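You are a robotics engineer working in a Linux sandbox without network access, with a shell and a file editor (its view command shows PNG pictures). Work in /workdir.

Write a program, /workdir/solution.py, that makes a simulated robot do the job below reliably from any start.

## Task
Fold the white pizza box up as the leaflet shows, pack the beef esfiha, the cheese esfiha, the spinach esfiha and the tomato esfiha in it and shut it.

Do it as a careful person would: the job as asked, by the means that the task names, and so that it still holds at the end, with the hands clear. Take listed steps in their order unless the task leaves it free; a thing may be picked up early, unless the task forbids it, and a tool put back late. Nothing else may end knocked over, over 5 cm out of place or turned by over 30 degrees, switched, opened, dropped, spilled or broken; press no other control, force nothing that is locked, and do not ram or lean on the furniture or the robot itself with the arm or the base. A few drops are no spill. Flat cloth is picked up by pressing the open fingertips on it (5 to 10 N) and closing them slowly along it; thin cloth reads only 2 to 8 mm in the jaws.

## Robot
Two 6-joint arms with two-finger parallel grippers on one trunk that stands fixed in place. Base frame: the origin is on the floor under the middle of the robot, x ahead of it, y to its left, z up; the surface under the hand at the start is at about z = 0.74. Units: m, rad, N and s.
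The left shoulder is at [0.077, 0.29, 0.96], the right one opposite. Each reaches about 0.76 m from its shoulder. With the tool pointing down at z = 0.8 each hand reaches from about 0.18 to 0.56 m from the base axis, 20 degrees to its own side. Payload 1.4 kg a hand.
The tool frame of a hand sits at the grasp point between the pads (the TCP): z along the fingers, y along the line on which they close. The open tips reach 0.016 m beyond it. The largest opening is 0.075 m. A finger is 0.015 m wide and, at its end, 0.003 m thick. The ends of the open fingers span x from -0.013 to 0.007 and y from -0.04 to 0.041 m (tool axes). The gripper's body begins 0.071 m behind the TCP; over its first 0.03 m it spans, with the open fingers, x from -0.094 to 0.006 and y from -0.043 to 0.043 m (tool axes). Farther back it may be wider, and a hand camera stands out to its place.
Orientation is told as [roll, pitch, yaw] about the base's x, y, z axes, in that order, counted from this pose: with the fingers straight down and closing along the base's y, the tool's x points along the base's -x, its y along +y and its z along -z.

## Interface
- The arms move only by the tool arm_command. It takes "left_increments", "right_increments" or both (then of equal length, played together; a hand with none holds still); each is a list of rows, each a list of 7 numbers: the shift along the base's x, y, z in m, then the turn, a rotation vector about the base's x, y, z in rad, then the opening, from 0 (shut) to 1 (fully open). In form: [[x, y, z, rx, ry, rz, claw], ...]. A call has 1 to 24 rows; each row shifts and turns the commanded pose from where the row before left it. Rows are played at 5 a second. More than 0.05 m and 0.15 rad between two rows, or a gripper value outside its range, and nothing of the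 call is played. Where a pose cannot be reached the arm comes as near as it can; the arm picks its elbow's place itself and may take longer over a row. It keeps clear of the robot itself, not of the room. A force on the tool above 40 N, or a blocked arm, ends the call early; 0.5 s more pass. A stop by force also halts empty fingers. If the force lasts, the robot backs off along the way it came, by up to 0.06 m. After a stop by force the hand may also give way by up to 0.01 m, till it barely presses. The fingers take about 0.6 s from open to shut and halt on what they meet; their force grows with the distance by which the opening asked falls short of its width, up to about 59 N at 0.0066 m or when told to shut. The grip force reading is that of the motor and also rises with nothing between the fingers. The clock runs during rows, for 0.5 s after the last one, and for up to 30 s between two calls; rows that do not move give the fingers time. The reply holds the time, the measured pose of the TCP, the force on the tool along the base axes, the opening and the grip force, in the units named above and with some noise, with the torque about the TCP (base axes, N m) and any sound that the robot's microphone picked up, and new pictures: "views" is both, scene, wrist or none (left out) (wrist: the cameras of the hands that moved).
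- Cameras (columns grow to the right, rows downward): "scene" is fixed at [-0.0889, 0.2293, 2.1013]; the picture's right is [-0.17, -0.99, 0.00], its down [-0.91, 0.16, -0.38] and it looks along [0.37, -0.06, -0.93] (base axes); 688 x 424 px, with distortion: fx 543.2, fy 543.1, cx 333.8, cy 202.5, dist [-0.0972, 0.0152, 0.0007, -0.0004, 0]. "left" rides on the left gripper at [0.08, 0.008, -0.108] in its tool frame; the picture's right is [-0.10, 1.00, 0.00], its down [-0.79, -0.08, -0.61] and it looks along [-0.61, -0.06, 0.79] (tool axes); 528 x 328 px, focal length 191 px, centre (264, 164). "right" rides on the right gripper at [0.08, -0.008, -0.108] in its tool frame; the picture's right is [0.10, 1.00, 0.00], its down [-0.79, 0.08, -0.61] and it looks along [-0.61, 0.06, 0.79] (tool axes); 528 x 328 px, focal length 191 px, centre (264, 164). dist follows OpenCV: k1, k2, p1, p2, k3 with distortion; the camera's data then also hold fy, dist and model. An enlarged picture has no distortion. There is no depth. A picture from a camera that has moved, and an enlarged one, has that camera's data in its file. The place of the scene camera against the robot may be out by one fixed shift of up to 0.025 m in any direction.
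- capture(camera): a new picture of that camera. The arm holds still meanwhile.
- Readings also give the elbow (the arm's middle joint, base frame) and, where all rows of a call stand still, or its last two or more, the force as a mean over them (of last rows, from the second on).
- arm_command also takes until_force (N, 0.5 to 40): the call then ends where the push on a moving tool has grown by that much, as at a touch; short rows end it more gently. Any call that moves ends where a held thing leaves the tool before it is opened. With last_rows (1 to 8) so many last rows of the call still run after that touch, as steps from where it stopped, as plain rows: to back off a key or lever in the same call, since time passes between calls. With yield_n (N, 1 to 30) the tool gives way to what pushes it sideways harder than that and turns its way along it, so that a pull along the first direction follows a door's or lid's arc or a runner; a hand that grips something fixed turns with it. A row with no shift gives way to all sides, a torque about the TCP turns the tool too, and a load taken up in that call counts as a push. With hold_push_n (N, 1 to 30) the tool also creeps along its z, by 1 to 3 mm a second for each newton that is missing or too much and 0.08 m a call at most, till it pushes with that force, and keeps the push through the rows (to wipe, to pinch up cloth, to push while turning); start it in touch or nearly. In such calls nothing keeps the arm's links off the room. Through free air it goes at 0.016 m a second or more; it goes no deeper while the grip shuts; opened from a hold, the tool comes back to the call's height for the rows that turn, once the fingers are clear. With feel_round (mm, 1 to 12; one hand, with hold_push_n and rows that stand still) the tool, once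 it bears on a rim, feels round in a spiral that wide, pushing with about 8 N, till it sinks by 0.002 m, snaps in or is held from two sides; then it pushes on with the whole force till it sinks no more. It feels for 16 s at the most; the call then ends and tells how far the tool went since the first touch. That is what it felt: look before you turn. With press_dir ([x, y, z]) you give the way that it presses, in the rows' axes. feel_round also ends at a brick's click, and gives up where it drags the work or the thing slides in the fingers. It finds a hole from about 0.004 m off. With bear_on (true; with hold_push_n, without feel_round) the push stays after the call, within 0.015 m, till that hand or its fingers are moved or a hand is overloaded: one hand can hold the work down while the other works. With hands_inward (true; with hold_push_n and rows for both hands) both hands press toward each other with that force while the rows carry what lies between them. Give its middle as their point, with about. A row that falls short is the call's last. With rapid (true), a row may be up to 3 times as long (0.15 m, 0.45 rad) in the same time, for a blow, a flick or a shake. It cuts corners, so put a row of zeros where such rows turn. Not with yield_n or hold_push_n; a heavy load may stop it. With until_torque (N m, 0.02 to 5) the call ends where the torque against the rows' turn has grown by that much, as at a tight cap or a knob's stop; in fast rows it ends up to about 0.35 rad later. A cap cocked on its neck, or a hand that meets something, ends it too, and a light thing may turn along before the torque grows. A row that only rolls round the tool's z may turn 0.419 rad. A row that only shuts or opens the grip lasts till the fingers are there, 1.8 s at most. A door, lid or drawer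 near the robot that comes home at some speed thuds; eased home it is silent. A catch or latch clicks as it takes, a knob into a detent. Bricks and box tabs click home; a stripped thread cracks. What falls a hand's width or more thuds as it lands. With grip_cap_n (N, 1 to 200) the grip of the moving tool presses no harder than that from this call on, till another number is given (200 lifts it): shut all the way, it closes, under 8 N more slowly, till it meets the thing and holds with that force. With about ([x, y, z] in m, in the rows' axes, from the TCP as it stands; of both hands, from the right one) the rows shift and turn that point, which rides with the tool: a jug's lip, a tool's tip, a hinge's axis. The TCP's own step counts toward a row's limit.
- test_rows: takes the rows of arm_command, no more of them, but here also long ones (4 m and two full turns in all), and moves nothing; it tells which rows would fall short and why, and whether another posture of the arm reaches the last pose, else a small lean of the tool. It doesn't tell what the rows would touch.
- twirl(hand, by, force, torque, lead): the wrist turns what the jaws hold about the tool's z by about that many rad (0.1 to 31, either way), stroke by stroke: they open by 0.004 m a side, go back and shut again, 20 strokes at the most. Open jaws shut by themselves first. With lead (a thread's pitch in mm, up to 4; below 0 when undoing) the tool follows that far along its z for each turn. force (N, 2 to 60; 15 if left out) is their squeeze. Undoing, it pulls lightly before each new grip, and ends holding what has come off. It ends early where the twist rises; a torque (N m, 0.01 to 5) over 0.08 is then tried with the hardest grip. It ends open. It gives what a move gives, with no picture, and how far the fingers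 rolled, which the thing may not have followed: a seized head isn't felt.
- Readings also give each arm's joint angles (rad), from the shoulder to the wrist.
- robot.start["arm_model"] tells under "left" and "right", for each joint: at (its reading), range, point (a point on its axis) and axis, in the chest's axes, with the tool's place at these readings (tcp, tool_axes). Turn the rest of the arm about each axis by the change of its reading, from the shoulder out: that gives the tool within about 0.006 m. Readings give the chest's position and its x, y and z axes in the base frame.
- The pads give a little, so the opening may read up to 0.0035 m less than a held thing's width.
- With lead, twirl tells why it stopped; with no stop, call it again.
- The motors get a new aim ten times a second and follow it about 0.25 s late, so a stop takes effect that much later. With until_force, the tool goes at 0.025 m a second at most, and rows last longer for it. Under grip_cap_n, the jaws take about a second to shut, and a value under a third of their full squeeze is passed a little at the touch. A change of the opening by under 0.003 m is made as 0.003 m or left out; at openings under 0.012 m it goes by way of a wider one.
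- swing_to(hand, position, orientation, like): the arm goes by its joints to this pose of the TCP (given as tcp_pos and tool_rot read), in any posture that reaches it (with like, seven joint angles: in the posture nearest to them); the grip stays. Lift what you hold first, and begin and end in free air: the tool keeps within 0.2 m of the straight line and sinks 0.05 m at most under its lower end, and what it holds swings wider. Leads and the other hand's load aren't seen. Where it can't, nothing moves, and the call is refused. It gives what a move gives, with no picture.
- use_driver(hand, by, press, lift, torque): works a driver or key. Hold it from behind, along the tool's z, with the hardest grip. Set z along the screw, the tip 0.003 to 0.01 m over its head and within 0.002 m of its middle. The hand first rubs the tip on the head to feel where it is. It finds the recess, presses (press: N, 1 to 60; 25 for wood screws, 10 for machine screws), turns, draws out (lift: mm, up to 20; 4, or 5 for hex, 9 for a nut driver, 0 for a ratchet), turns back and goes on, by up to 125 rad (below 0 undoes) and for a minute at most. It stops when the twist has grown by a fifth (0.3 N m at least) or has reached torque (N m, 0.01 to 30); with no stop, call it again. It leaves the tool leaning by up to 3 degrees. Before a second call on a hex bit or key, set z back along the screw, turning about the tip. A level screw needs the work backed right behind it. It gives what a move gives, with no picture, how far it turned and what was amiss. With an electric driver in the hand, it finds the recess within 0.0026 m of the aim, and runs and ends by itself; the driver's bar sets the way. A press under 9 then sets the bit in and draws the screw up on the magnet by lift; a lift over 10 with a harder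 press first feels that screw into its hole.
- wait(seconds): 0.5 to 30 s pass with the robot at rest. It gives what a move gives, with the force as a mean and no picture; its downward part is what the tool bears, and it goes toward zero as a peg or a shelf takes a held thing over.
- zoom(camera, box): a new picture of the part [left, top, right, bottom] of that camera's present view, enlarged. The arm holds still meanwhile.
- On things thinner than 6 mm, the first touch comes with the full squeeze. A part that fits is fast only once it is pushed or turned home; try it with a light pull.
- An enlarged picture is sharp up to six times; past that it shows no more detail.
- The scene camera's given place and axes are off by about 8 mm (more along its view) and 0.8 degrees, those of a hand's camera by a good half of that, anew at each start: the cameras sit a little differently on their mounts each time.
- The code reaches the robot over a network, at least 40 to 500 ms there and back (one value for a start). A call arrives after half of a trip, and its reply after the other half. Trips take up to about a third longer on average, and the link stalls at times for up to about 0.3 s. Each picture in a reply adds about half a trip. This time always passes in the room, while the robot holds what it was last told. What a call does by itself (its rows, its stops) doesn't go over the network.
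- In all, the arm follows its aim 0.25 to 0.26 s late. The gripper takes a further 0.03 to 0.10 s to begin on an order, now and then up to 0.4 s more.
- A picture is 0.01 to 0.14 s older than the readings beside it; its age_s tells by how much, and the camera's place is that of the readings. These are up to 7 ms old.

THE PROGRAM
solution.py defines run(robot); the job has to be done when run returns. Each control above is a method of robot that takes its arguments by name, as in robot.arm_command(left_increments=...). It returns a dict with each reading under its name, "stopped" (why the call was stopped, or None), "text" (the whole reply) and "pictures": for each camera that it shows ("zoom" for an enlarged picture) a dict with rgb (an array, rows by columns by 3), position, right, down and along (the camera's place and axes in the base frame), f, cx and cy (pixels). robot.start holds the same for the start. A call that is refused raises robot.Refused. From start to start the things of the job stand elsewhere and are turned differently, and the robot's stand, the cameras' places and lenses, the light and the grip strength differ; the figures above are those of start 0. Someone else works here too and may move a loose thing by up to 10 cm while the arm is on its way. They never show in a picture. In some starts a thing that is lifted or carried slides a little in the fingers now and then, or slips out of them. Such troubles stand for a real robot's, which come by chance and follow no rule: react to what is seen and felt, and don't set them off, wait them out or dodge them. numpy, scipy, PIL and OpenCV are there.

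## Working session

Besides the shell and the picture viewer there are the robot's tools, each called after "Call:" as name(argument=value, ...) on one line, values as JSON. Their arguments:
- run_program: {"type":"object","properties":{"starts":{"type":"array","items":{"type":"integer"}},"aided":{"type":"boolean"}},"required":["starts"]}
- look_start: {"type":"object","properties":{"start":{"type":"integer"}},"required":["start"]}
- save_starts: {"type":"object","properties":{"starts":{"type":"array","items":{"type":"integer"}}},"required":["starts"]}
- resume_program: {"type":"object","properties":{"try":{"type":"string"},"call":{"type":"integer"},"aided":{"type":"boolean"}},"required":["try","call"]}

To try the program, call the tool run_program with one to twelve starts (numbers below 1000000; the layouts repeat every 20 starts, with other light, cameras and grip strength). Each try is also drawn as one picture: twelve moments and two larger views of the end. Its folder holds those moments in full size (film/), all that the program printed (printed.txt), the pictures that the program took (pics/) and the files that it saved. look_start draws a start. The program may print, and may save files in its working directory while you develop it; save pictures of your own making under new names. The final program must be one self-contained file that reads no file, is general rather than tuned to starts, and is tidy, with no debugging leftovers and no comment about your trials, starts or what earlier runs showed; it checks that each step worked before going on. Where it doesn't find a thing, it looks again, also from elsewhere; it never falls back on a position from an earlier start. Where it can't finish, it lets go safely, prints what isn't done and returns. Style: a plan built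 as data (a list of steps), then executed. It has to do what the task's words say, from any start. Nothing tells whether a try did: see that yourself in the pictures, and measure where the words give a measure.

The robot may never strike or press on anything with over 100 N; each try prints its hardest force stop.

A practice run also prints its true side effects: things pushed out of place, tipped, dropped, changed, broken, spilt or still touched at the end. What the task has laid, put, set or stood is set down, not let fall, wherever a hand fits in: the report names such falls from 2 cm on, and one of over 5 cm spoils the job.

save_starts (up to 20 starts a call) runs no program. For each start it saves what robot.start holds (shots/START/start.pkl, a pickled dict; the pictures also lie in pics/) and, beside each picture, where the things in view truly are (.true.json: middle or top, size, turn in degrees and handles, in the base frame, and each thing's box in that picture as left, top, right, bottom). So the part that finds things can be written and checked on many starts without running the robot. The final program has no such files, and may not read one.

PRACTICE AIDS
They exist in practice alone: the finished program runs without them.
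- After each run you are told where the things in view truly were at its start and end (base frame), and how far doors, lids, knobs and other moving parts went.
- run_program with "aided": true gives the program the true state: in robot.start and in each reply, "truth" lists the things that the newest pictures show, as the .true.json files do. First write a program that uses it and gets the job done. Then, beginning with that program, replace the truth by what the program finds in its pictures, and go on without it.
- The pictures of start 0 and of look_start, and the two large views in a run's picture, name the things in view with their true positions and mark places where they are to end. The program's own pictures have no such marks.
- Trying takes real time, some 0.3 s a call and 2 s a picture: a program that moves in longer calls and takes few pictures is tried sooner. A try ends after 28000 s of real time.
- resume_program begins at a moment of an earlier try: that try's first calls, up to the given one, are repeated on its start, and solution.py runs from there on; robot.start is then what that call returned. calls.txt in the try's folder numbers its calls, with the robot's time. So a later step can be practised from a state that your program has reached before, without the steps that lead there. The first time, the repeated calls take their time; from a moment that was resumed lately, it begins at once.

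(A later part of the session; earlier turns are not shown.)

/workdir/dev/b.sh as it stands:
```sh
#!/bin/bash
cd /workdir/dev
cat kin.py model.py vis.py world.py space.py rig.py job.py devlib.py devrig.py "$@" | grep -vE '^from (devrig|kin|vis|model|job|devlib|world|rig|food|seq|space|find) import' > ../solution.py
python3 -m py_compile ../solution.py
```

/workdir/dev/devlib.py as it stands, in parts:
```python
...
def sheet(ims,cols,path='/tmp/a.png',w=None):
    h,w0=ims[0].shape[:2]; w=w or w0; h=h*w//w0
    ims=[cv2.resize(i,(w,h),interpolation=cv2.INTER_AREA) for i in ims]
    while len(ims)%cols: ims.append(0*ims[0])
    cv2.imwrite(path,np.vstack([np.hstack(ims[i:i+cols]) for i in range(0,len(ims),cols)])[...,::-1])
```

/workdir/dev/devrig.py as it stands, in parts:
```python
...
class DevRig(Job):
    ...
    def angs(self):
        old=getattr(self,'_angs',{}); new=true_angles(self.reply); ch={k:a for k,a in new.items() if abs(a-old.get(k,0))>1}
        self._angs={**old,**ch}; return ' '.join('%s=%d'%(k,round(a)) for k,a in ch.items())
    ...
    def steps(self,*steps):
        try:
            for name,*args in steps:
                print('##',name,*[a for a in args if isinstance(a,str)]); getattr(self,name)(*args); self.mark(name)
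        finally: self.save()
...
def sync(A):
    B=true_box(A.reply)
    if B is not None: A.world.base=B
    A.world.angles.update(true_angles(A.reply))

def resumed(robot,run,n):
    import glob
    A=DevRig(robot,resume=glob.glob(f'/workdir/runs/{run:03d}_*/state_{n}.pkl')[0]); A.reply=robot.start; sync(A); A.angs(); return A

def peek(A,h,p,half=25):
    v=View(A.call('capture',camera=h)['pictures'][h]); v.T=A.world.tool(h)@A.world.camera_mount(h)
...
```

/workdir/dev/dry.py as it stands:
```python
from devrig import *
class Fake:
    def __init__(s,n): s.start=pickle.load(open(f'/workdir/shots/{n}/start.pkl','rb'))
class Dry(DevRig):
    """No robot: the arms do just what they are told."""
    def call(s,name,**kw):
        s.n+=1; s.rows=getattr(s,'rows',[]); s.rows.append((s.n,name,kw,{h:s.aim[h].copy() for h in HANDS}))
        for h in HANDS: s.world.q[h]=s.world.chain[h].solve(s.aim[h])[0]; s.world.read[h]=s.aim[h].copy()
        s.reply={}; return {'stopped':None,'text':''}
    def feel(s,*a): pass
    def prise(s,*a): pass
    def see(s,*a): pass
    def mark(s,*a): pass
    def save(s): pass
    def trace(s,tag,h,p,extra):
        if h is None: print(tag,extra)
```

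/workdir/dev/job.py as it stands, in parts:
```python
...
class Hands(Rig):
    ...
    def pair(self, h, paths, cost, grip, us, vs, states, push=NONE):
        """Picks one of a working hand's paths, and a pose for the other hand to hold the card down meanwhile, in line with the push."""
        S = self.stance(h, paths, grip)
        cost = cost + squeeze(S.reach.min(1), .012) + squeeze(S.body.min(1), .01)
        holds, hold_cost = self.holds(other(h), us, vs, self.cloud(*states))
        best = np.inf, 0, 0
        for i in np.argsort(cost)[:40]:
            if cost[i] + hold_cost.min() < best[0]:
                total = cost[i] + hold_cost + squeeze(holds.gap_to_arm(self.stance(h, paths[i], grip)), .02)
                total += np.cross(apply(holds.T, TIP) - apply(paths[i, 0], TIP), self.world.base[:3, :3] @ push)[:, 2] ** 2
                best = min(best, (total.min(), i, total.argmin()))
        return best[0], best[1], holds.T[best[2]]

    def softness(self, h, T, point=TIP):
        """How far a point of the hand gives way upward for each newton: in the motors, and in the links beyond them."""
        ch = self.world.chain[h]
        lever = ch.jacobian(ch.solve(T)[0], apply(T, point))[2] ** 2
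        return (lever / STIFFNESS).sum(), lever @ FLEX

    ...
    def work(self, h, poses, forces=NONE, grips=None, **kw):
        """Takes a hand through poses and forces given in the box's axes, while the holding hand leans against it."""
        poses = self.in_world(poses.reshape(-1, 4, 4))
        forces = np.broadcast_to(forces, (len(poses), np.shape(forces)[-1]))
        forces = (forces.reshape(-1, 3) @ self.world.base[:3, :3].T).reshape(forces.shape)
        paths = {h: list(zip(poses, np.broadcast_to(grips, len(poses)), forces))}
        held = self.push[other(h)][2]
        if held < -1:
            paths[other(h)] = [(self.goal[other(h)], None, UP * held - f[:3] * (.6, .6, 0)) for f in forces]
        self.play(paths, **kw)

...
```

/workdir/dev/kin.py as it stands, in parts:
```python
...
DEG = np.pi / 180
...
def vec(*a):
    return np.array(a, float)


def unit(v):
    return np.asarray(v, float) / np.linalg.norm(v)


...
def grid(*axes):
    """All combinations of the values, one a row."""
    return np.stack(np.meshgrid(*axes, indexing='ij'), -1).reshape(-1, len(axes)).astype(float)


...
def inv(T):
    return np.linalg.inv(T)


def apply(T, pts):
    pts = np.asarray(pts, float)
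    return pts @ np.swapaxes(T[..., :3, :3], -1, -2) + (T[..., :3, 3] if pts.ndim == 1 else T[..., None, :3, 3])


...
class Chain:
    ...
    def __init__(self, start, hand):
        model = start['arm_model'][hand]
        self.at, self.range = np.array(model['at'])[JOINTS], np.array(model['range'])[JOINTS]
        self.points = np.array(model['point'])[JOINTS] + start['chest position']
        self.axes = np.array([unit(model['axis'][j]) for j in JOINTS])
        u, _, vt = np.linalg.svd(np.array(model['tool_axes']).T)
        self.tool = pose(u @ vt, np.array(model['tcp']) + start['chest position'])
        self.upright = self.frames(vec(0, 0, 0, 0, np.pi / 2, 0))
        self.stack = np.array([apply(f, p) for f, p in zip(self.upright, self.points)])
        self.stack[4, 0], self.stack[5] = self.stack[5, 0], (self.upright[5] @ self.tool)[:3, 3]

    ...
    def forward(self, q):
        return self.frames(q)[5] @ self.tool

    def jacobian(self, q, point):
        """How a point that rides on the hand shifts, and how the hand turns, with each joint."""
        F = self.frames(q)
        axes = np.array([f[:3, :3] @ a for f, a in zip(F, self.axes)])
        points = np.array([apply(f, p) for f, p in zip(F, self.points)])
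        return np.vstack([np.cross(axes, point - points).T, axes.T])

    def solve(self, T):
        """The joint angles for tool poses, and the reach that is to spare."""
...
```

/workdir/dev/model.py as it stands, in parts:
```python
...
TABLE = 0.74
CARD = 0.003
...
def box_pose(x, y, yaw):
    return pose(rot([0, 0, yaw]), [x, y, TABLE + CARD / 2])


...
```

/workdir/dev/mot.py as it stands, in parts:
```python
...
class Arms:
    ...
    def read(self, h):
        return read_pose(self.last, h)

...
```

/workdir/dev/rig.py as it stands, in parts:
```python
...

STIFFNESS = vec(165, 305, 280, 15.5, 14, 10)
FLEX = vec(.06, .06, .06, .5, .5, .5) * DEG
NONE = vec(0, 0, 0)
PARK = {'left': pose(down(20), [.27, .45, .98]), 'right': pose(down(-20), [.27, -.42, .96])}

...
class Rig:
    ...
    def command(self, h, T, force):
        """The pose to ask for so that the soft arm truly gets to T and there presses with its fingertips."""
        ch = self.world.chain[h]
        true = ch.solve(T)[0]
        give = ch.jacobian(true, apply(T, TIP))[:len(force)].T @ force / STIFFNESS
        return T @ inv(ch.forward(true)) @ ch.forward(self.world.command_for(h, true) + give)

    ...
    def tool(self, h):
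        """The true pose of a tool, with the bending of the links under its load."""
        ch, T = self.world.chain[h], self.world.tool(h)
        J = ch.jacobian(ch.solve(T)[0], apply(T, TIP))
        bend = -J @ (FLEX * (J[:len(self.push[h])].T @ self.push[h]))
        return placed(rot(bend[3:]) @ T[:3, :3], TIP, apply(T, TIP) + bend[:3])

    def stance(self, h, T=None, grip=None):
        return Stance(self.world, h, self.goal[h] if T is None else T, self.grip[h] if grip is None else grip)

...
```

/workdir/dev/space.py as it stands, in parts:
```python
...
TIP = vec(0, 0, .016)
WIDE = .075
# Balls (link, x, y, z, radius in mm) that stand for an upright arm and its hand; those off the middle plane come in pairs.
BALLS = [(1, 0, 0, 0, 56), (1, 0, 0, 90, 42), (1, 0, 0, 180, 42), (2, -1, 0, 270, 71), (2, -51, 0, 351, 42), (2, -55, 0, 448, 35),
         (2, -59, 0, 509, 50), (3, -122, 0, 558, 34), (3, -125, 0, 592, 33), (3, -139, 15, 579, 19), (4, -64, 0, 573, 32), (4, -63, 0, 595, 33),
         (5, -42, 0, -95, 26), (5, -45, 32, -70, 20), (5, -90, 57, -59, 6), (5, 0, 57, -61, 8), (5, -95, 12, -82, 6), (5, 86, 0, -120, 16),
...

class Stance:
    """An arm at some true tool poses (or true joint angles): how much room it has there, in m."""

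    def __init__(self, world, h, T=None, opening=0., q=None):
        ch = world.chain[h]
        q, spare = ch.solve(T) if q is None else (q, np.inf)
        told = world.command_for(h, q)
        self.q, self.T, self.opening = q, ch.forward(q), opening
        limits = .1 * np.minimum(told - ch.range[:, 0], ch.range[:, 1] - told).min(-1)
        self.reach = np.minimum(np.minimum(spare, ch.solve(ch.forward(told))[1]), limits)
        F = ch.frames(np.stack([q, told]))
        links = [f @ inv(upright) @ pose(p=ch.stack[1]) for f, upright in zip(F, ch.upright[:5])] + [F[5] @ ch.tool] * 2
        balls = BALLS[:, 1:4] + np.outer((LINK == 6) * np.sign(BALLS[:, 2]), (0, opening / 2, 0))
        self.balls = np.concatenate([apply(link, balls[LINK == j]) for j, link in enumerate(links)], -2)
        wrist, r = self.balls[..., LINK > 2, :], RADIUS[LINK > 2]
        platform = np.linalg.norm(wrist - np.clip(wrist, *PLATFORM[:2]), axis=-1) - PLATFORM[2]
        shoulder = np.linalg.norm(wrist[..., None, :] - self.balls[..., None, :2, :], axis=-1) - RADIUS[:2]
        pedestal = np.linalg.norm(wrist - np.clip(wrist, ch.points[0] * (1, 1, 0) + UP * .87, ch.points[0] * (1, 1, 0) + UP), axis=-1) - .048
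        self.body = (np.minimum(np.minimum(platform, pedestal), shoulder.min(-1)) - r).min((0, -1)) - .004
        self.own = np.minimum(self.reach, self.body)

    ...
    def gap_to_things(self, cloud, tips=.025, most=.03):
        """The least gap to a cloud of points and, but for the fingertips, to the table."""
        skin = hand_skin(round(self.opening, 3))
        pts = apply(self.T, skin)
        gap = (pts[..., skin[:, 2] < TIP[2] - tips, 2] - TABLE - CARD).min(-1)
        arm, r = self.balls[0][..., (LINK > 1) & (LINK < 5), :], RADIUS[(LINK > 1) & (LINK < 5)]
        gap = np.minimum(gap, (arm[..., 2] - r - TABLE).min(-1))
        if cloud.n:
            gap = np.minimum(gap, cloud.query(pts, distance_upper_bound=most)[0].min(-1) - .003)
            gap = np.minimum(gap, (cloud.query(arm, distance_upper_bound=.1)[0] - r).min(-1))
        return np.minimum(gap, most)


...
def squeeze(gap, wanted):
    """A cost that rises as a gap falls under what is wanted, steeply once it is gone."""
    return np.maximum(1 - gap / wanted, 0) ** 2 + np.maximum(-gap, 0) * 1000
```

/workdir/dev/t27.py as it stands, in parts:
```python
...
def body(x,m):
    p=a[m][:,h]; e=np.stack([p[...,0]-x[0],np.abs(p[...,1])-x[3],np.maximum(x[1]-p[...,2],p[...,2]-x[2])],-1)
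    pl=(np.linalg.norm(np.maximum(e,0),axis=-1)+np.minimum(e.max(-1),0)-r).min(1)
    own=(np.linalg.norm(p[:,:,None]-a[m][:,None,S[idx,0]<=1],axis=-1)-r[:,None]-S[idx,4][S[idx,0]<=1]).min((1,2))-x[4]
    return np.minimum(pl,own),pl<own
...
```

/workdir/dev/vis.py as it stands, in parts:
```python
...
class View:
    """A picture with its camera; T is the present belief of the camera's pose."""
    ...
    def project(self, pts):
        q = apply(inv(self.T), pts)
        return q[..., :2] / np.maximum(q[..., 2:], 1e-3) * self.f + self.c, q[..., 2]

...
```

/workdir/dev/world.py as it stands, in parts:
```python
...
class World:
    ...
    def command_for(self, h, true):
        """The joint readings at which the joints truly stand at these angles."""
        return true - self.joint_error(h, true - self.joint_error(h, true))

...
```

View /tmp/a.png

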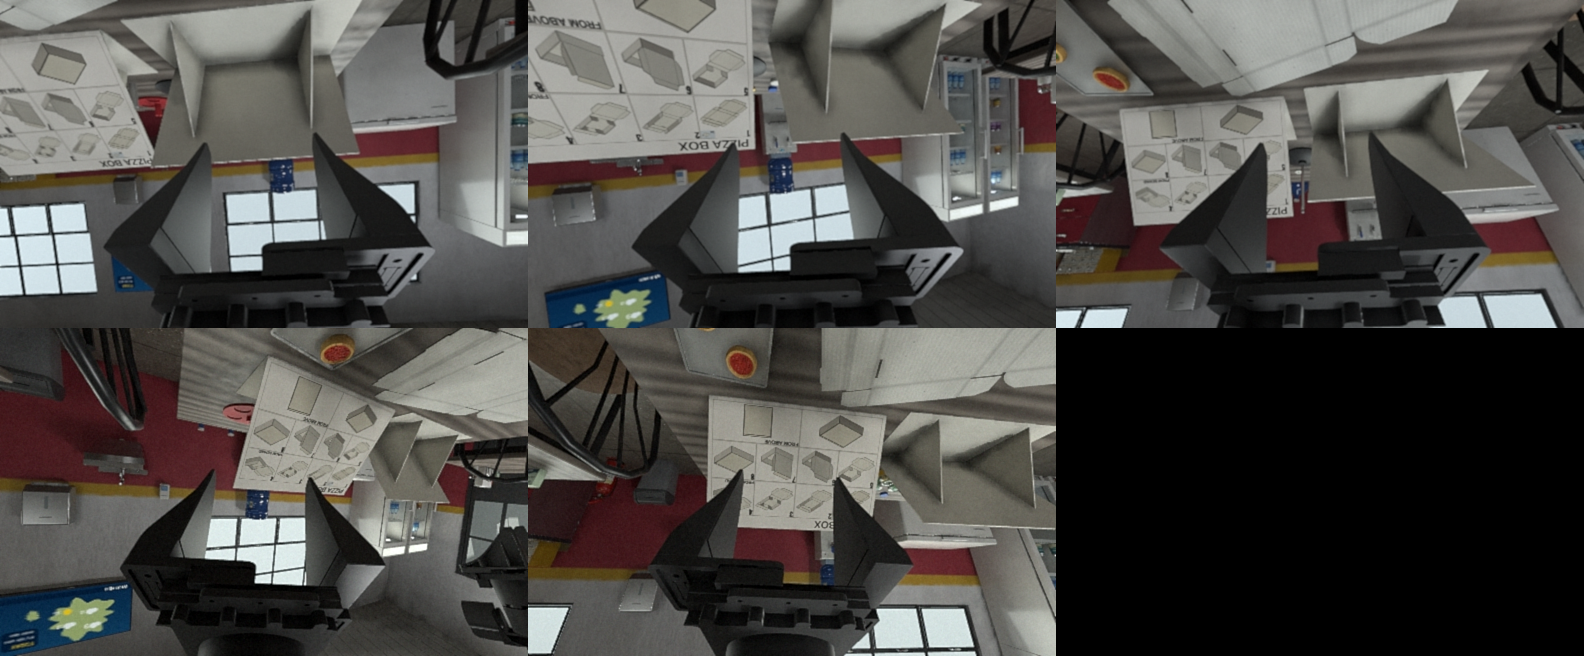

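```bash
cd /workdir/dev; cat vis.py; cat > t34.py <<'E'
from devrig import *
V=pickle.load(open('../runs/053_start17/views.pkl','rb'))
def ray(i,u,v):
    _,T,f,c=V[i]; d=T[:3,:3]@unit([(u-c[0])/f,(v-c[1])/f,1]); return T[:3,3],d
def tri(*obs):
    A=np.zeros((3,3)); b=np.zeros(3); R=[ray(*o) for o in obs]
    for p,d in R: M=np.eye(3)-np.outer(d,d); A+=M; b+=M@p
    x=np.linalg.solve(A,b); return x*1000,vec(*[np.linalg.norm(np.cross(x-p,d))*1000 for p,d in R])
def lev(i,u,v,z=.742):
    p,d=ray(i,u,v); return (p+d*(z-p[2])/d[2])*1000
print('2nd TL',tri((0,152,166),(1,263,140),(2,255,200),(4,376,193)))
print('2nd TR',tri((0,358,152),(1,434,133),(2,501,187),(3,447,172)))
print('2nd foot',lev(0,125,19),lev(2,249,89),lev(2,429,71))
print('strut tips',tri((0,194,134),(1,299,112),(2,287,175),(4,414,175)),tri((0,308,127),(1,392,100),(2,409,167),(4,506,178)))
print('strut foot',lev(0,171,23),lev(2,282,89),lev(0,312,8),lev(2,363,80))
print('strut base',lev(0,205,66),lev(0,300,62))
print('piz BL',tri((2,63,110),(3,272,31),(4,182,69)),'BR',tri((0,103,31),(2,227,96),(3,392,82),(4,357,78)))
print('piz TL',tri((2,79,225),(3,233,152),(4,178,197)),'TR',tri((0,153,164),(1,224,150),(2,237,217),(3,346,168),(4,345,201)))
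E
python3 t34.py
```

```text
from model import *


class View:
    """A picture with its camera; T is the present belief of the camera's pose."""

    def __init__(self, pic, T=None, hidden=None):
        u, _, vt = np.linalg.svd(np.c_[pic['right'], pic['down'], pic['along']])
        self.given = pose(u @ vt, pic['position'])
        self.T = self.given.copy() if T is None else T
        self.f, self.c = float(pic['f']), vec(pic['cx'] - .5, pic['cy'] - .5)
        self.rgb = np.ascontiguousarray(pic['rgb'])
        self.size = vec(*self.rgb.shape[1::-1])
        if pic.get('dist') is not None:
            K = np.array([[self.f, 0, self.c[0]], [0, pic.get('fy', self.f), self.c[1]], [0, 0, 1]])
            flat = np.array([[self.f, 0, self.c[0]], [0, self.f, self.c[1]], [0, 0, 1]])
            self.rgb = cv2.undistort(self.rgb, K, np.asarray(pic['dist'], float), None, flat)
        self.gray = cv2.GaussianBlur(self.rgb.astype('f4').mean(2), (0, 0), .7) + 25
        self.hidden = np.zeros(self.gray.shape, bool) if hidden is None else hidden
        self._near = None

    def project(self, pts):
        q = apply(inv(self.T), pts)
        return q[..., :2] / np.maximum(q[..., 2:], 1e-3) * self.f + self.c, q[..., 2]

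    def rays(self, px):
        d = (np.asarray(px, float) - self.c) / self.f
        return np.concatenate([d, np.ones(d.shape[:-1] + (1,))], -1) @ self.T[:3, :3].T

    def on_level(self, px, z):
        d = self.rays(px)
        return self.T[:3, 3] + d * ((z - self.T[2, 3]) / d[..., 2:])

    def sees(self, px, depth, rim=3):
        ok = (depth > .02) & (px >= rim).all(-1) & (px < self.size - 1 - rim).all(-1)
        i = np.clip(px, 0, self.size - 1).astype(int)
        return ok & ~self.hidden[i[..., 1], i[..., 0]]

    def nearness(self):
        """Distance to the nearest edge, for 16 directions of the way from bright to dark."""
        if self._near is None:
            g = np.log(cv2.GaussianBlur(self.gray, (0, 0), .8))
            gx, gy = cv2.Sobel(g, cv2.CV_32F, 1, 0) / 8, cv2.Sobel(g, cv2.CV_32F, 0, 1) / 8
            edge = (cv2.Canny(np.int16(gx * 4000), np.int16(gy * 4000), 50, 110, L2gradient=True) > 0) & ~self.hidden
            way = np.arctan2(-gy, -gx)
            self._near = np.array([cv2.distanceTransform(np.uint8(~(edge & (np.cos(way - a) > .92))), cv2.DIST_L2, 3)
                                   for a in np.arange(16) * np.pi / 8])
        return self._near


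def _rim_points(step=.006):
    """Points along the cut edges of the card: panel, place, outward direction."""
    names, pts, outs = [], [], []
    loops = [(k, p[3], 1) for k, p in PANELS.items()]
    loops += [('base', vec((a, -92), (b, -92), (b, -87.7), (a, -87.7)) / 1000, -1) for a, b in ((32, 68.2), (-68.2, -32))]
    for name, o, sign in loops:
        nxt = np.roll(o, -1, 0)
        sign *= np.sign((o[:, 0] * nxt[:, 1] - o[:, 1] * nxt[:, 0]).sum())
        kin = [k for k, p in PANELS.items() if p[0] == name or k == PANELS[name][0]]
        for a, b in zip(o, nxt):
            length = np.linalg.norm(b - a)
            n = max(1, int(round(length / step)))
            out = sign * vec((b - a)[1], -(b - a)[0]) / length
            for t in (np.arange(n) + .5) / n if length > .004 else []:
                p = a + t * (b - a)
                if not any(inside(PANELS[k][3], p[None] + out * .0008)[0] for k in kin):
                    names.append(name), pts.append([*p, 0]), outs.append([*out, 0])
    return np.array(names), np.array(pts), np.array(outs)


def inside(outline, pts):
    a, b = outline, np.roll(outline, -1, 0)
    x, y = pts[:, :1], pts[:, 1:2]
    cross = (a[:, 1] > y) != (b[:, 1] > y)
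    at = a[:, 0] + (y - a[:, 1]) * (b[:, 0] - a[:, 0]) / (b[:, 1] - a[:, 1] + 1e-12)
    return (cross & (x < at)).sum(1) % 2 == 1


RIM_PANEL, RIM_POINT, RIM_OUT = _rim_points()


def lineage(name):
    return [] if name == 'base' else [name] + lineage(PANELS[name][0])


RIM_MOVED_BY = np.array([[k in lineage(n) for k in FOLDS] for n in RIM_PANEL])


def card_along(poses, eye, pts):
    """For the ray from the eye through each point: where (1 = at the point) it meets each panel, or inf."""
    out = np.full((len(pts), len(poses)), np.inf)
    for j, (name, T) in enumerate(poses.items()):
        e, q = apply(inv(T), eye), apply(inv(T), pts)
        t = e[2] / (e[2] - q[:, 2] + 1e-12)
        hit = (t > 0) & inside(PANELS[name][3], e[:2] + t[:, None] * (q[:, :2] - e[:2]))
        out[hit, j] = t[hit]
    return out


def rim_in_view(view, base, angles):
    """The card's edges as this view should show them, with how they move with the camera, the box and its folds."""
    poses = panel_poses(base, angles)
    eye = view.T[:3, 3]
    P, out, up = np.zeros((3,) + RIM_POINT.shape)
    own = np.zeros((len(P), len(poses)), bool)
    for j, (name, T) in enumerate(poses.items()):
        m = own[:, j] = RIM_PANEL == name
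        P[m], out[m], up[m] = apply(T, RIM_POINT[m]), RIM_OUT[m] @ T[:3, :3].T, T[:3, 2]
    ray = P - eye
    dist = np.linalg.norm(ray, axis=1)
    across = np.cross(ray, np.cross(out, up))
    across *= (np.sign((across * out).sum(1)) / np.linalg.norm(across, axis=1))[:, None]
    P = P - up * (CARD / 2 * np.sign((ray * up).sum(1)))[:, None]
    px, depth = view.project(P)
    keep = view.sees(px, depth)
    t = card_along(poses, eye, P - across * .0005)
    keep &= ~((t < 1 - .002 / dist[:, None]) & ~own).any(1)
    t = card_along(poses, eye, P + across * np.maximum(3 * dist / view.f, .004)[:, None])
    t[own] = np.inf
    gap = (t.min(1) - 1) * dist
    keep &= gap > .006
    P, px, depth, out, up, across = P[keep], px[keep], depth[keep], out[keep], up[keep], across[keep]
    R = view.T[:3, :3]
    lens = (R.T[None, :2] - ((px - view.c) / view.f)[:, :, None] * R[:, 2]) * (view.f / depth)[:, None, None]
    along = np.einsum('nij,nj->ni', lens, np.cross(out, up))
    normal = along[:, ::-1] * [1, -1] / np.linalg.norm(along, axis=1)[:, None]
    normal *= np.sign(np.einsum('ni,nij,nj->n', normal, lens, across))[:, None]
    I = np.eye(3)
    moves = [np.broadcast_to(-a, P.shape) for a in I] + [np.cross(P - eye, a) for a in I]
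    moves += [np.broadcast_to(a, P.shape) for a in I] + [np.cross(a, P - base[:3, 3]) for a in I]
    for j, name in enumerate(FOLDS):
        T, (_, point, axis, _) = poses[name], PANELS[name]
        moves.append(np.cross(T[:3, :3] @ axis, P - apply(T, point)) * RIM_MOVED_BY[keep, j:j + 1])
    return dict(px=px, normal=normal, free=np.isinf(gap[keep]), panel=RIM_PANEL[keep], P=P, idx=np.flatnonzero(keep), out=np.einsum('nij,nj->ni', lens, out), J=lens @ np.stack(moves, -1))


def edge_offsets(view, rim, reach):
    """How far along its normal each rim point finds an edge, and how clear that edge is."""
    s = np.arange(-np.ceil(reach) - 2, np.ceil(reach) + 2.1, .5)
    n = rim['normal']
    at = rim['px'][:, None, None] + s[:, None, None] * n[:, None, None] + vec(-1.5, 0, 1.5)[:, None] * (n[:, ::-1] * [1, -1])[:, None, None]
    at = at.reshape(len(n), -1, 2).astype('f4')
    line = cv2.remap(view.gray, at, None, cv2.INTER_LINEAR, borderMode=cv2.BORDER_REPLICATE).reshape(len(n), -1, 3).mean(2)
    blind = cv2.remap(np.uint8(view.hidden), at, None, cv2.INTER_NEAREST).reshape(len(n), -1, 3).any(2)
    drop, s = (line[:, :-4] - line[:, 4:]) / line.mean(1, keepdims=True), s[2:-2]
    drop = np.where(rim['free'][:, None], np.maximum(drop, -.4 * drop), np.abs(drop)) * ~blind[:, 2:-2]
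    peak = np.zeros_like(drop, bool)
    peak[:, 1:-1] = (drop[:, 1:-1] >= drop[:, :-2]) & (drop[:, 1:-1] > drop[:, 2:])
    best = np.clip((np.sqrt(drop) * peak * np.exp(-(s / reach) ** 2)).argmax(1), 1, len(s) - 2)
    a, b, c = (drop[np.arange(len(n)), best + k] for k in (-1, 0, 1))
    clear = np.clip((b - .02) / .08, 0, 1) * peak[np.arange(len(n)), best]
    return s[best] + .25 * np.clip((a - c) / (a - 2 * b + c - 1e-9), -1, 1), clear


def nudged(T, d):
    return pose(rot(d[3:6]) @ T[:3, :3], T[:3, 3] + d[:3])


class Fit:
    """Fits the cameras' poses, the box's pose and its folds to the edges in some views.
    spread: a square root of the prior covariance; 6 rows a view, 6 for the box, one a fold."""

    def __init__(self, views, base, angles, spread):
        self.views, self.starts = views, [v.T.copy() for v in views]
        self.base0, self.angles0 = base, vec(*[angles.get(k, 0) for k in FOLDS])
        u, s, vt = np.linalg.svd(spread, full_matrices=False)
        self.S, self.basis = (u * s)[:, s > 1e-5], vt[s > 1e-5]
        self.set(np.zeros(self.S.shape[1]))

    def set(self, z):
        self.z, d, n = z, self.S @ z, 6 * len(self.views)
        for i, v in enumerate(self.views):
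            v.T = nudged(self.starts[i], d[6 * i:])
        self.base = nudged(self.base0, d[n:])
        self.angles = dict(zip(FOLDS, self.angles0 + np.degrees(d[n + 6:])))

    def rims(self):
        out, n = [], 6 * len(self.views)
        for i, v in enumerate(self.views):
            rim = rim_in_view(v, self.base, self.angles)
            rim['J'] = rim['J'] @ np.r_[self.S[6 * i:6 * i + 6], self.S[n:]]
            if len(rim['px']):
                out.append((v, rim))
        return out

    def refine(self, reaches=(8, 6, 4, 3, 2.5, 2, 2)):
        for reach in reaches:
            rows, self.found = [], []
            for v, rim in self.rims():
                off, clear = edge_offsets(v, rim, reach)
                rows.append((np.einsum('ni,nij->nj', rim['normal'], rim['J']), off, clear))
                self.found.append((v, rim, off, clear))
            if not rows:
                self.score = self.share = 0
                self.cov = np.eye(len(self.z))
                return self
            J, off, clear = (np.concatenate(x) for x in zip(*rows))
            step = np.zeros(len(self.z))
            for scale in (1, .6, .35, .3):
                w = clear / (1 + ((off - J @ step) / (scale * reach)) ** 2) ** 2 / max(1, reach / 2) ** 2
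                H = J.T @ (J * w[:, None]) + np.eye(len(step))
                step = np.linalg.solve(H, J.T @ (w * off) - self.z)
            self.set(self.z + step)
        hit = clear * np.exp(-(off - J @ step) ** 2 / 1.5)
        self.share, self.cov = hit.mean(), np.linalg.inv(H)
        self.score = (hit - .35).sum() - .5 * self.z @ self.z
        return self

    def search(self, tries=4, seed=0):
        """Random search over the whole spread, then refinement of the best guesses."""
        rng, best = np.random.default_rng(seed), None
        for attempt in range(tries + 1):
            self.set(np.zeros(len(self.z)))
            if attempt:
                zs = rng.normal(size=(1500, len(self.z)))
                for blur in (14, 10, 7, 5, 4, 3):
                    cost = (zs ** 2).sum(1) / 400
                    rims = self.rims()
                    for v, rim in rims:
                        pick = rng.permutation(len(rim['px']))[:120]
                        at = rim['px'][pick] + np.einsum('nij,sj->sni', rim['J'][pick], zs - self.z, optimize=True)
                        way = np.round(np.arctan2(*rim['normal'][pick].T[::-1]) * 8 / np.pi).astype(int) % 16
                        x, y = np.clip(at, 0, v.size - 1).astype(int).transpose(2, 0, 1)
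                        d = v.nearness()[way, y, x]
                        d = np.where(rim['free'][pick], d, np.minimum(d, v.nearness()[(way + 8) % 16, y, x]))
                        miss = np.where(v.sees(at, np.ones(x.shape), 0), np.minimum(d / blur, 1), .75)
                        cost += miss.mean(1) * len(rim['px']) / sum(len(r['px']) for _, r in rims)
                    top = zs[np.argsort(cost)[:40]]
                    self.set(top[:5].mean(0))
                    zs = top[rng.integers(0, 40, 1500) * rng.integers(0, 40, 1500) // 40]
                    zs = zs + rng.normal(size=(1500, 40)) @ (top - top.mean(0)) * .09 + .03 * rng.normal(size=zs.shape)
                self.set(top[0])
            self.refine()
            if best is None or self.score > best[0]:
                best = self.score, self.z
        self.set(best[1])
        return self.refine((2,))
2nd TL (array([613.7, 202.9, 996. ]), array([13.8, 19.2, 11.6, 23.8]))
2nd TR (array([ 542.7,  604.2, 1010.3]), array([ 5.6, 16.8, 15.3, 14.3]))
2nd foot [538.6 218.5 742. ] [547.2 215.6 742. ] [549.3 628.8 742. ]
strut tips (array([614.5, 290.4, 942.5]), array([ 2.2, 13.1,  3.6,  9. ])) (array([613.9, 537.6, 936.3]), array([10.9, 13.7, 12.2, 13.1]))
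strut foot [561.4 288.8 742. ] [557.4 294.3 742. ] [567.9 546.8 742. ] [555.6 484.3 742. ]
strut base [734.7 288.4 742. ] [772.  552.5 742. ]
piz BL (array([ 534.9, -252.9,  760.8]), array([11.8, 11.1, 18.9])) BR (array([547.3, 155.2, 742.9]), array([10.4, 11.2, 19.1, 27.6]))
piz TL (array([ 687.6, -259.1, 1002.1]), array([ 7.6, 16.7, 18.8])) TR (array([ 670.7,  153.3, 1007.2]), array([ 8.7,  4.3, 12.9, 15.4, 21.1]))
```

```bash
cd /workdir/dev; cat > t35.py <<'E'
from devrig import *
V=pickle.load(open('../runs/053_start17/views.pkl','rb'))
S=pickle.load(open('../shots/17/start.pkl','rb'))
xs=np.arange(1.0,0.0,-.002); ys=np.arange(.8,-.6,-.002)
G=np.stack(np.meshgrid(xs,ys,[TABLE],indexing='ij'),-1)[:,:,0]
def rect(v):
    px,d=v.project(G); im=cv2.remap(v.rgb,px.astype('f4'),None,cv2.INTER_LINEAR); im[d<.02]=0
    for x in np.arange(0,1,.1): im[int((1-x)/.002)-1,::6]=(255,0,0)
    for y in np.arange(-.5,.8,.1): im[::6,int((.8-y)/.002)]=(255,0,0)
    return im
ims=[]
for i in (2,4):
    rgb,T,f,c=V[i]; v=View(S['pictures']['left']); v.rgb,v.T,v.f,v.c=rgb,T,f,c; ims.append(rect(v))
ims.append(rect(View(S['pictures']['scene']))); ims.append(rect(View(S['pictures']['left'])))
sheet(ims,2)
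E
python3 t35.py
```

```text
(no output)
```

View /tmp/a.png

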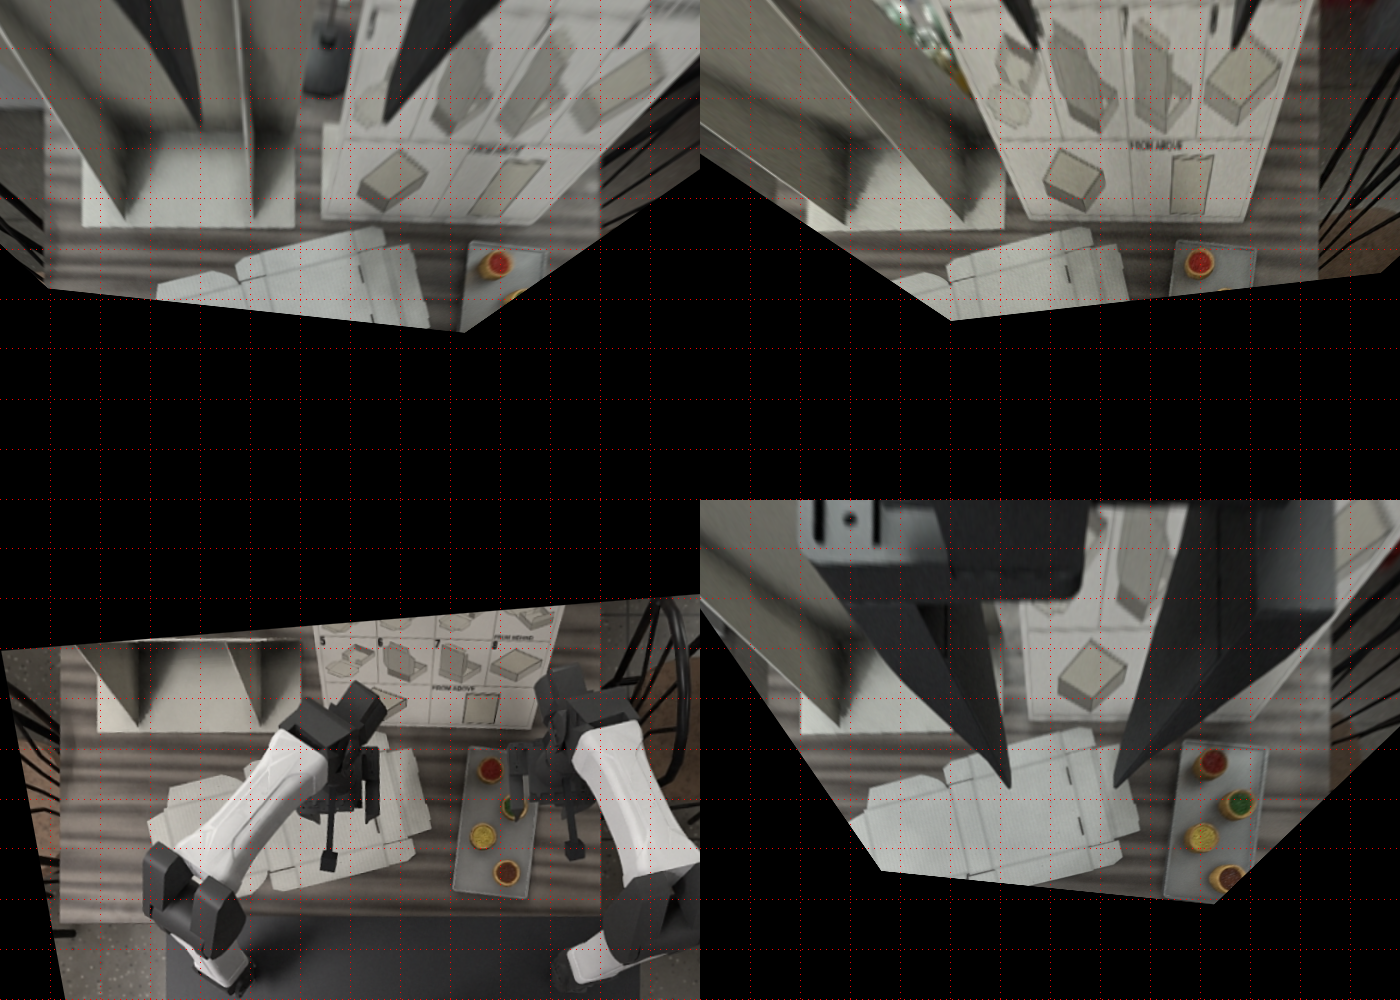

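```bash
cd /workdir/dev; python3 - <<'E'
import re
def sub(f,a,b,n=1):
    s=open(f).read(); assert a in s,(f,a); open(f,'w').write(s.replace(a,b) if n==0 else s.replace(a,b,n))
sub('kin.py','''        axes = np.array([f[:3, :3] @ a for f, a in zip(F, self.axes)])
        points = np.array([apply(f, p) for f, p in zip(F, self.points)])
        return np.vstack([np.cross(axes, point - points).T, axes.T])''','''        axes = np.stack([f[..., :3, :3] @ a for f, a in zip(F, self.axes)], -1)
        points = np.stack([apply(f, p) for f, p in zip(F, self.points)], -1)
        return np.concatenate([np.cross(axes, point[..., None] - points, axis=-2), axes], -2)''')
sub('kin.py','''        self.points = np.array(model''','''        self.range[2, 0] = .3
        self.points = np.array(model''')
sub('space.py','''WIDE = .075
''','''WIDE = .075
NONE = vec(0, 0, 0)
STIFFNESS = vec(165, 305, 280, 15.5, 14, 10)
''')
sub('rig.py','''STIFFNESS = vec(165, 305, 280, 15.5, 14, 10)
''','')
sub('rig.py','''NONE = vec(0, 0, 0)
''','')
sub('space.py','''class Stance:''','''def pressing(world, h, q, force):
    """The joint angles to ask for so that the soft arm truly stands at q and there presses with its fingertips."""
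    ch, told = world.chain[h], world.command_for(h, q)
    if force.any():
        told += (ch.jacobian(q, apply(ch.forward(q), TIP))[..., :3, :] * force[..., None]).sum(-2) / STIFFNESS
    return told


class Stance:''')
sub('space.py','opening=0., q=None):','opening=0., q=None, force=NONE):')
sub('space.py','        told = world.command_for(h, q)\n        self.q,','        told = pressing(world, h, q, force)\n        self.q,')
sub('rig.py','''        """The pose to ask for so that the soft arm truly gets to T and there presses with its fingertips."""
        ch = self.world.chain[h]
        true = ch.solve(T)[0]
        give = ch.jacobian(true, apply(T, TIP))[:len(force)].T @ force / STIFFNESS
        return T @ inv(ch.forward(true)) @ ch.forward(self.world.command_for(h, true) + give)''','''        ch = self.world.chain[h]
        return ch.forward(np.clip(pressing(self.world, h, ch.solve(T)[0], force), *(ch.range + (.015, -.015)).T))''')
sub('rig.py','J[:len(self.push[h])].T @ self.push[h]','self.push[h] @ J[:3]')
sub('rig.py','''    def stance(self, h, T=None, grip=None):
        return Stance(self.world, h, self.goal[h] if T is None else T, self.grip[h] if grip is None else grip)''','''    def stance(self, h, T=None, grip=None, force=NONE):
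        return Stance(self.world, h, self.goal[h] if T is None else T, self.grip[h] if grip is None else grip, force=force)''')
sub('job.py','''        S = self.stance(h, paths, grip)
        cost = cost + squeeze(S.reach.min(1), .012) + squeeze(S.body.min(1), .01)
''','''        S = self.stance(h, paths, grip, np.outer(np.arange(paths.shape[1]) < 2, -self.world.base[:3, :3] @ push))
        cost = cost + squeeze(S.reach.min(1), .012) + squeeze(S.body.min(1), .01)
        cost += squeeze(S.gap_to_things(cKDTree(self.things), tips=1).min(1), .015)
''')
sub('space.py','''        gap = (pts[..., skin[:, 2] < TIP[2] - tips, 2] - TABLE - CARD).min(-1)''','''        gap = (pts[..., skin[:, 2] < TIP[2] - tips, 2] - TABLE - CARD).min(-1, initial=most)''')
sub('job.py','''        forces = np.broadcast_to(forces, (len(poses), np.shape(forces)[-1]))
        forces = (forces.reshape(-1, 3) @ self.world.base[:3, :3].T).reshape(forces.shape)
''','''        forces = np.broadcast_to(forces, (len(poses), 3)) @ self.world.base[:3, :3].T
''')
sub('job.py','f[:3] * (.6','f * (.6')
sub('devrig.py','''def resumed(robot,run,n):''','''def wall(x): return grid([x+.02],np.arange(-.3,.7,.012),np.arange(.745,1.02,.012))
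def resumed(robot,run,n):''')
sub('devrig.py','A.reply=robot.start; sync(A); A.angs(); return A','A.reply=robot.start; sync(A); A.angs()\n    if not len(A.things): A.things=wall(.545)\n    return A')
E
cat t33.py; python3 -c "
import pickle;s=pickle.load(open('../shots/17/start.pkl','rb'));print(s['arm_model']['left']['range'])"
```

```text
from dry import *
A=Dry(Fake(17),resume='/workdir/runs/049_start17/state_223.pkl'); W=A.world; W.angles.update(front=90,top=85,inner=95,fearN=90,fearF=90)
A.steps(('slide','front',box_pose(.385,.11,-4*DEG)),('crease_wing','wingF'),('crease_wing','wingN'),('raise_lid',),('crease_flap',))
[[-2.58309, 3.01942], [-1.53589, 2.05949], [0.0, 0.0], [0.03491, 3.05433], [-1.53589, 1.53589], [0.03491, 3.10669], [-2.05949, 2.05949]]
```

```bash
cd /workdir/dev; cat > scan.py <<'E'
from dry import *
class Got(Exception): pass
class Scan(Dry):
    def trace(s,tag,h,p,extra):
        if tag=='plan': raise Got(extra)
def cost(A,op,*args):
    try: getattr(A,op)(*args)
    except Got as g:
        e=g.args[0]; return min(e[1]) if isinstance(e[0],str) else e[0]
def scan(A,op,args,xs,ys,yaws):
    print(op,args,'yaws',yaws)
    for x in xs:
        row=''
        for y in ys:
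            row+=' | y%.2f'%y
            for a in yaws:
                A.world.base=box_pose(x,y,a*DEG); row+='%5.1f'%min(cost(A,op,*args),99)
        print('x%.2f'%x,row)
def rig():
    A=Scan(Fake(17),resume='/workdir/runs/049_start17/state_223.pkl'); A.things=wall(.545); return A
E
cat > t36.py <<'E'
from scan import *
import sys
A=rig(); W=A.world; W.angles.update(front=90,top=85,inner=95,fearN=90,fearF=90)
t=time.time()
scan(A,'crease_wing',(sys.argv[1],),(.28,.32,.36,.40),(.04,.10,.16),(-10,0,10)); print(time.time()-t)
E
export OMP_NUM_THREADS=1 OPENBLAS_NUM_THREADS=1; (python3 t36.py wingF > /tmp/1 2>&1 &  python3 t36.py wingN > /tmp/2 2>&1; wait); tail -8 /tmp/1 /tmp/2
```

```text
tail: option used in invalid context -- 8
```

```bash
tail -n 8 /tmp/1 /tmp/2
```

```text
==> /tmp/1 <==
crease_wing ('wingF',) yaws (-10, 0, 10)
x0.28  | y0.04  0.6  0.7  1.1 | y0.10  0.7  0.7  1.1 | y0.16  1.6  1.5  2.9
x0.32  | y0.04  1.1  0.4  0.6 | y0.10  1.9  0.5  0.7 | y0.16  3.3  1.3  1.6
x0.36  | y0.04 29.7  1.4  0.5 | y0.10 32.2  1.5  0.5 | y0.16 35.9  2.9  0.8
x0.40  | y0.04 37.0 35.3  0.7 | y0.10 38.2 35.9  0.8 | y0.16 43.5 38.2  1.6
219.99999809265137

==> /tmp/2 <==
crease_wing ('wingN',) yaws (-10, 0, 10)
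x0.28  | y0.04  5.2 58.3 85.7 | y0.10  5.8 58.3 94.3 | y0.16  6.7 59.8 87.1
x0.32  | y0.04  0.8 12.0 61.0 | y0.10  1.0 12.6 63.4 | y0.16  1.8 12.9 62.4
x0.36  | y0.04  0.8  0.9 12.0 | y0.10  1.2  1.2 14.2 | y0.16  1.8  1.6 13.3
x0.40  | y0.04  1.0  0.9  0.9 | y0.10  1.4  1.3  1.2 | y0.16  4.5  2.5  2.3
231.83293676376343
```

```bash
cd /workdir/dev; cat > e18.py <<'E'
def run(robot):
    A=resumed(robot,51,233); A.mute=('felt',)
    A.steps(('slide','front',box_pose(.355,.10,0)),('crease_wing','wingF'),('crease_wing','wingN'))
E
./b.sh e18.py
```

```text
(no output)
```

Call:
resume_program(try="051_start17", call=233, aided=true)

```text
start 17: the program crashed; ended at 497 s after 56 calls; force stops 0; side effects: esfiha box lid is still touched; picture: runs/054_start17/film.png
truly, at the start (base frame, m): white pizza box middle [0.381, 0.153, 0.741], turned 14.0 degrees; beef esfiha middle [0.253, -0.211, 0.752], turned -97.0 degrees; white pizza box inside top [0.381, 0.155, 0.743], turned 14.0 degrees; cheese esfiha middle [0.327, -0.163, 0.752], turned -27.0 degrees; spinach esfiha middle [0.388, -0.227, 0.752], turned 43.0 degrees; tomato esfiha middle [0.462, -0.179, 0.752], turned 113.0 degrees; esfiha tray middle [0.358, -0.195, 0.744], turned -97.0 degrees; white pizza box left side middle [0.269, 0.125, 0.741], turned to 0.0 degrees (shut 90.0, open 0.0); white pizza box left front ear middle [0.299, 0.006, 0.741], turned to -0.0 degrees (shut 90.0, open 0.0); white pizza box front wall middle [0.41, 0.036, 0.741], turned to -0.0 degrees (shut 90.0, open 0.0); white pizza box wall top middle [0.417, 0.009, 0.741], turned to -0.0 degrees (shut 90.0, open 0.0); white pizza box inner wall middle [0.424, -0.017, 0.741], turned to 0.0 degrees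 (shut 90.0, open 0.0); white pizza box left back ear middle [0.24, 0.242, 0.741], turned to 0.0 degrees (shut 90.0, open 0.0); white pizza box back wall middle [0.352, 0.27, 0.741], turned to -0.0 degrees (shut 90.0, open 0.0); white pizza box right side middle [0.494, 0.181, 0.741], turned to 0.0 degrees (shut 90.0, open 0.0); white pizza box right front ear middle [0.523, 0.062, 0.741], turned to -0.0 degrees (shut 90.0, open 0.0)
truly, at the end (base frame, m): white pizza box middle [0.356, 0.104, 0.742], turned 0.0 degrees; beef esfiha middle [0.253, -0.211, 0.752], turned -97.0 degrees; white pizza box inside top [0.356, 0.105, 0.743], turned 0.0 degrees; cheese esfiha middle [0.327, -0.163, 0.752], turned -27.0 degrees; spinach esfiha middle [0.388, -0.227, 0.752], turned 43.0 degrees; tomato esfiha middle [0.462, -0.179, 0.752], turned 113.0 degrees; white pizza box left lid wing middle [0.252, 0.344, 0.742], turned to 0.2 degrees (shut 90.0, open 0.0); white pizza box lid middle [0.358, 0.34, 0.741], turned to 0.1 degrees (shut 90.0, open 0.0); white pizza box back wall middle [0.357, 0.224, 0.741], turned to -0.1 degrees (shut 90.0, open 0.0); white pizza box right lid wing middle [0.443, 0.343, 0.76], turned to 93.6 degrees (shut 90.0, open 0.0); white pizza box left back ear middle [0.291, 0.2, 0.766], turned to 84.2 degrees (shut 90.0, open 0.0); white pizza box right back ear middle [0.422, 0.204, 0.765], turned to 73.0 degrees (shut 90.0, open 0.0); white pizza box lid flap middle [0.358, 0.451, 0.741], turned to 0.1 degrees (shut 90.0, open 0.0); white pizza box left side middle [0.264, 0.104, 0.766], turned to 88.7 degrees (shut 90.0, open 0.0); white pizza box right side middle [0.447, 0.103, 0.766], turned to 90.0 degrees (shut 90.0, open 0.0); white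 pizza box inner wall middle [0.355, 0.014, 0.767], turned to 98.7 degrees (shut 90.0, open 0.0)
truly, parts that move: white pizza box left side turns from 90 (shut) to 0 (open) degrees: 0 at the start, 0 to 88.8 on the way, 88.7 at the end; white pizza box left front ear turns from 90 (shut) to 0 (open) degrees: -0 at the start, -0 to -0 on the way, -0 at the end; white pizza box front wall turns from 90 (shut) to 0 (open) degrees: -0 at the start, -0 to 89.6 on the way, 89.5 at the end; white pizza box wall top turns from 90 (shut) to 0 (open) degrees: -0 at the start, -0 to 80.7 on the way, 80.4 at the end; white pizza box inner wall turns from 90 (shut) to 0 (open) degrees: 0 at the start, 0 to 99.7 on the way, 98.7 at the end; white pizza box left back ear turns from 90 (shut) to 0 (open) degrees: 0 at the start, 0 to 84.2 on the way, 84.2 at the end; white pizza box back wall turns from 90 (shut) to 0 (open) degrees: -0 at the start, -0.3 to -0 on the way, -0.1 at the end; white pizza box right side turns from 90 (shut) to 0 (open) degrees: 0 at the start, 0 to 90 on the way, 90 at the end
 l [129.  228.1  10.2] F [12.  1. -4.] [ 4.5  2.3 -1.4] wingF=14 [0.1 0.5]
265 prise l [127.8 228.4  15.5] F [13.  1. -6.] [ 4.8  2.5 -0.7] wingF=22 [0.1 0.5]
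266 prise l [125.5 228.4  20.3] F [11.  1. -3.] [ 4.6  2.5 -0.3] wingF=29 [0.1 0.5]
267 prise l [122.9 228.6  24.6] F [12.  1. -1.] [4.2 2.8 0.5] wingF=36 [0.1 0.5]
270 over l [ 56.6 225.2   9. ] F [ 1. -3.  4.]  wingF=169 [0.1 0.5]
276 see l 0.82 [-0.8  0.4  0.  -0.3] wingF=94(+5)
== crease_wing @call 276
## crease_wing wingN
plan ('left', [1.39], array([10.,  0., 15., 15.]), array([ 10.2, 188.8]))
284 see l 0.87 [-2.2  0.8  0.   0. ] 
HEARD 289 left : row 1 (row 1: the arm would meet the robot's body; short by 0.005 m and 0.017 rad)
Traceback (most recent call last):
  File "solution.py", line 1320, in run
    A.steps(('slide','front',box_pose(.355,.10,0)),('crease_wing','wingF'),('crease_wing','wingN'))
    ~~~~~~~^^^^^^^^^^^^^^^^^^^^^^^^^^^^^^^^^^^^^^^^^^^^^^^^^^^^^^^^^^^^^^^^^^^^^^^^^^^^^^^^^^^^^^^^
  File "solution.py", line 1287, in steps
    print('##',name,*[a for a in args if isinstance(a,str)]); getattr(self,name)(*args); self.mark(name)
                                                              ~~~~~~~~~~~~~~~~~~^^^^^^^
  File "solution.py", line 1043, in crease_wing
    self.fold_over(name, 160, np.sign(PANELS[name][1][0]) * vec(.025, .01, -.01), (.175, .19, .205, .22), ['left'])
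    ~~~~~~~~~~~~~~^^^^^^^^^^^^^^^^^^^^^^^^^^^^^^^^^^^^^^^^^^^^^^^^^^^^^^^^^^^^^^^^^^^^^^^^^^^^^^^^^^^^^^^^^^^^^^^^^
  File "solution.py", line 1024, in fold_over
    self.prise(h, grasp, [{name: a} for a in (0, 11, 17, 24, 31, 37)], 13, lever)
    ~~~~~~~~~~^^^^^^^^^^^^^^^^^^^^^^^^^^^^^^^^^^^^^^^^^^^^^^^^^^^^^^^^^^^^^^^^^^^
  File "solution.py", line 988, in prise
    self.feel(h, self.in_world(outside), corner + (1 - 2 * grasp.flip) * vec(0, .003, 0))
    ~~~~~~~~~^^^^^^^^^^^^^^^^^^^^^^^^^^^^^^^^^^^^^^^^^^^^^^^^^^^^^^^^^^^^^^^^^^^^^^^^^^^^
  File "solution.py", line 937, in feel
    self.go(h, T, force=-UP * depth / give)
    ~~~~~~~^^^^^^^^^^^^^^^^^^^^^^^^^^^^^^^^
  File "solution.py", line 756, in go
    self.play({h: [(T, grip, force)]}, **kw)
    ~~~~~~~~~^^^^^^^^^^^^^^^^^^^^^^^^^^^^^^^
  File "solution.py", line 752, in play
    raise Trouble(why)
<run_path>.Trouble: a pose is out of reach
```

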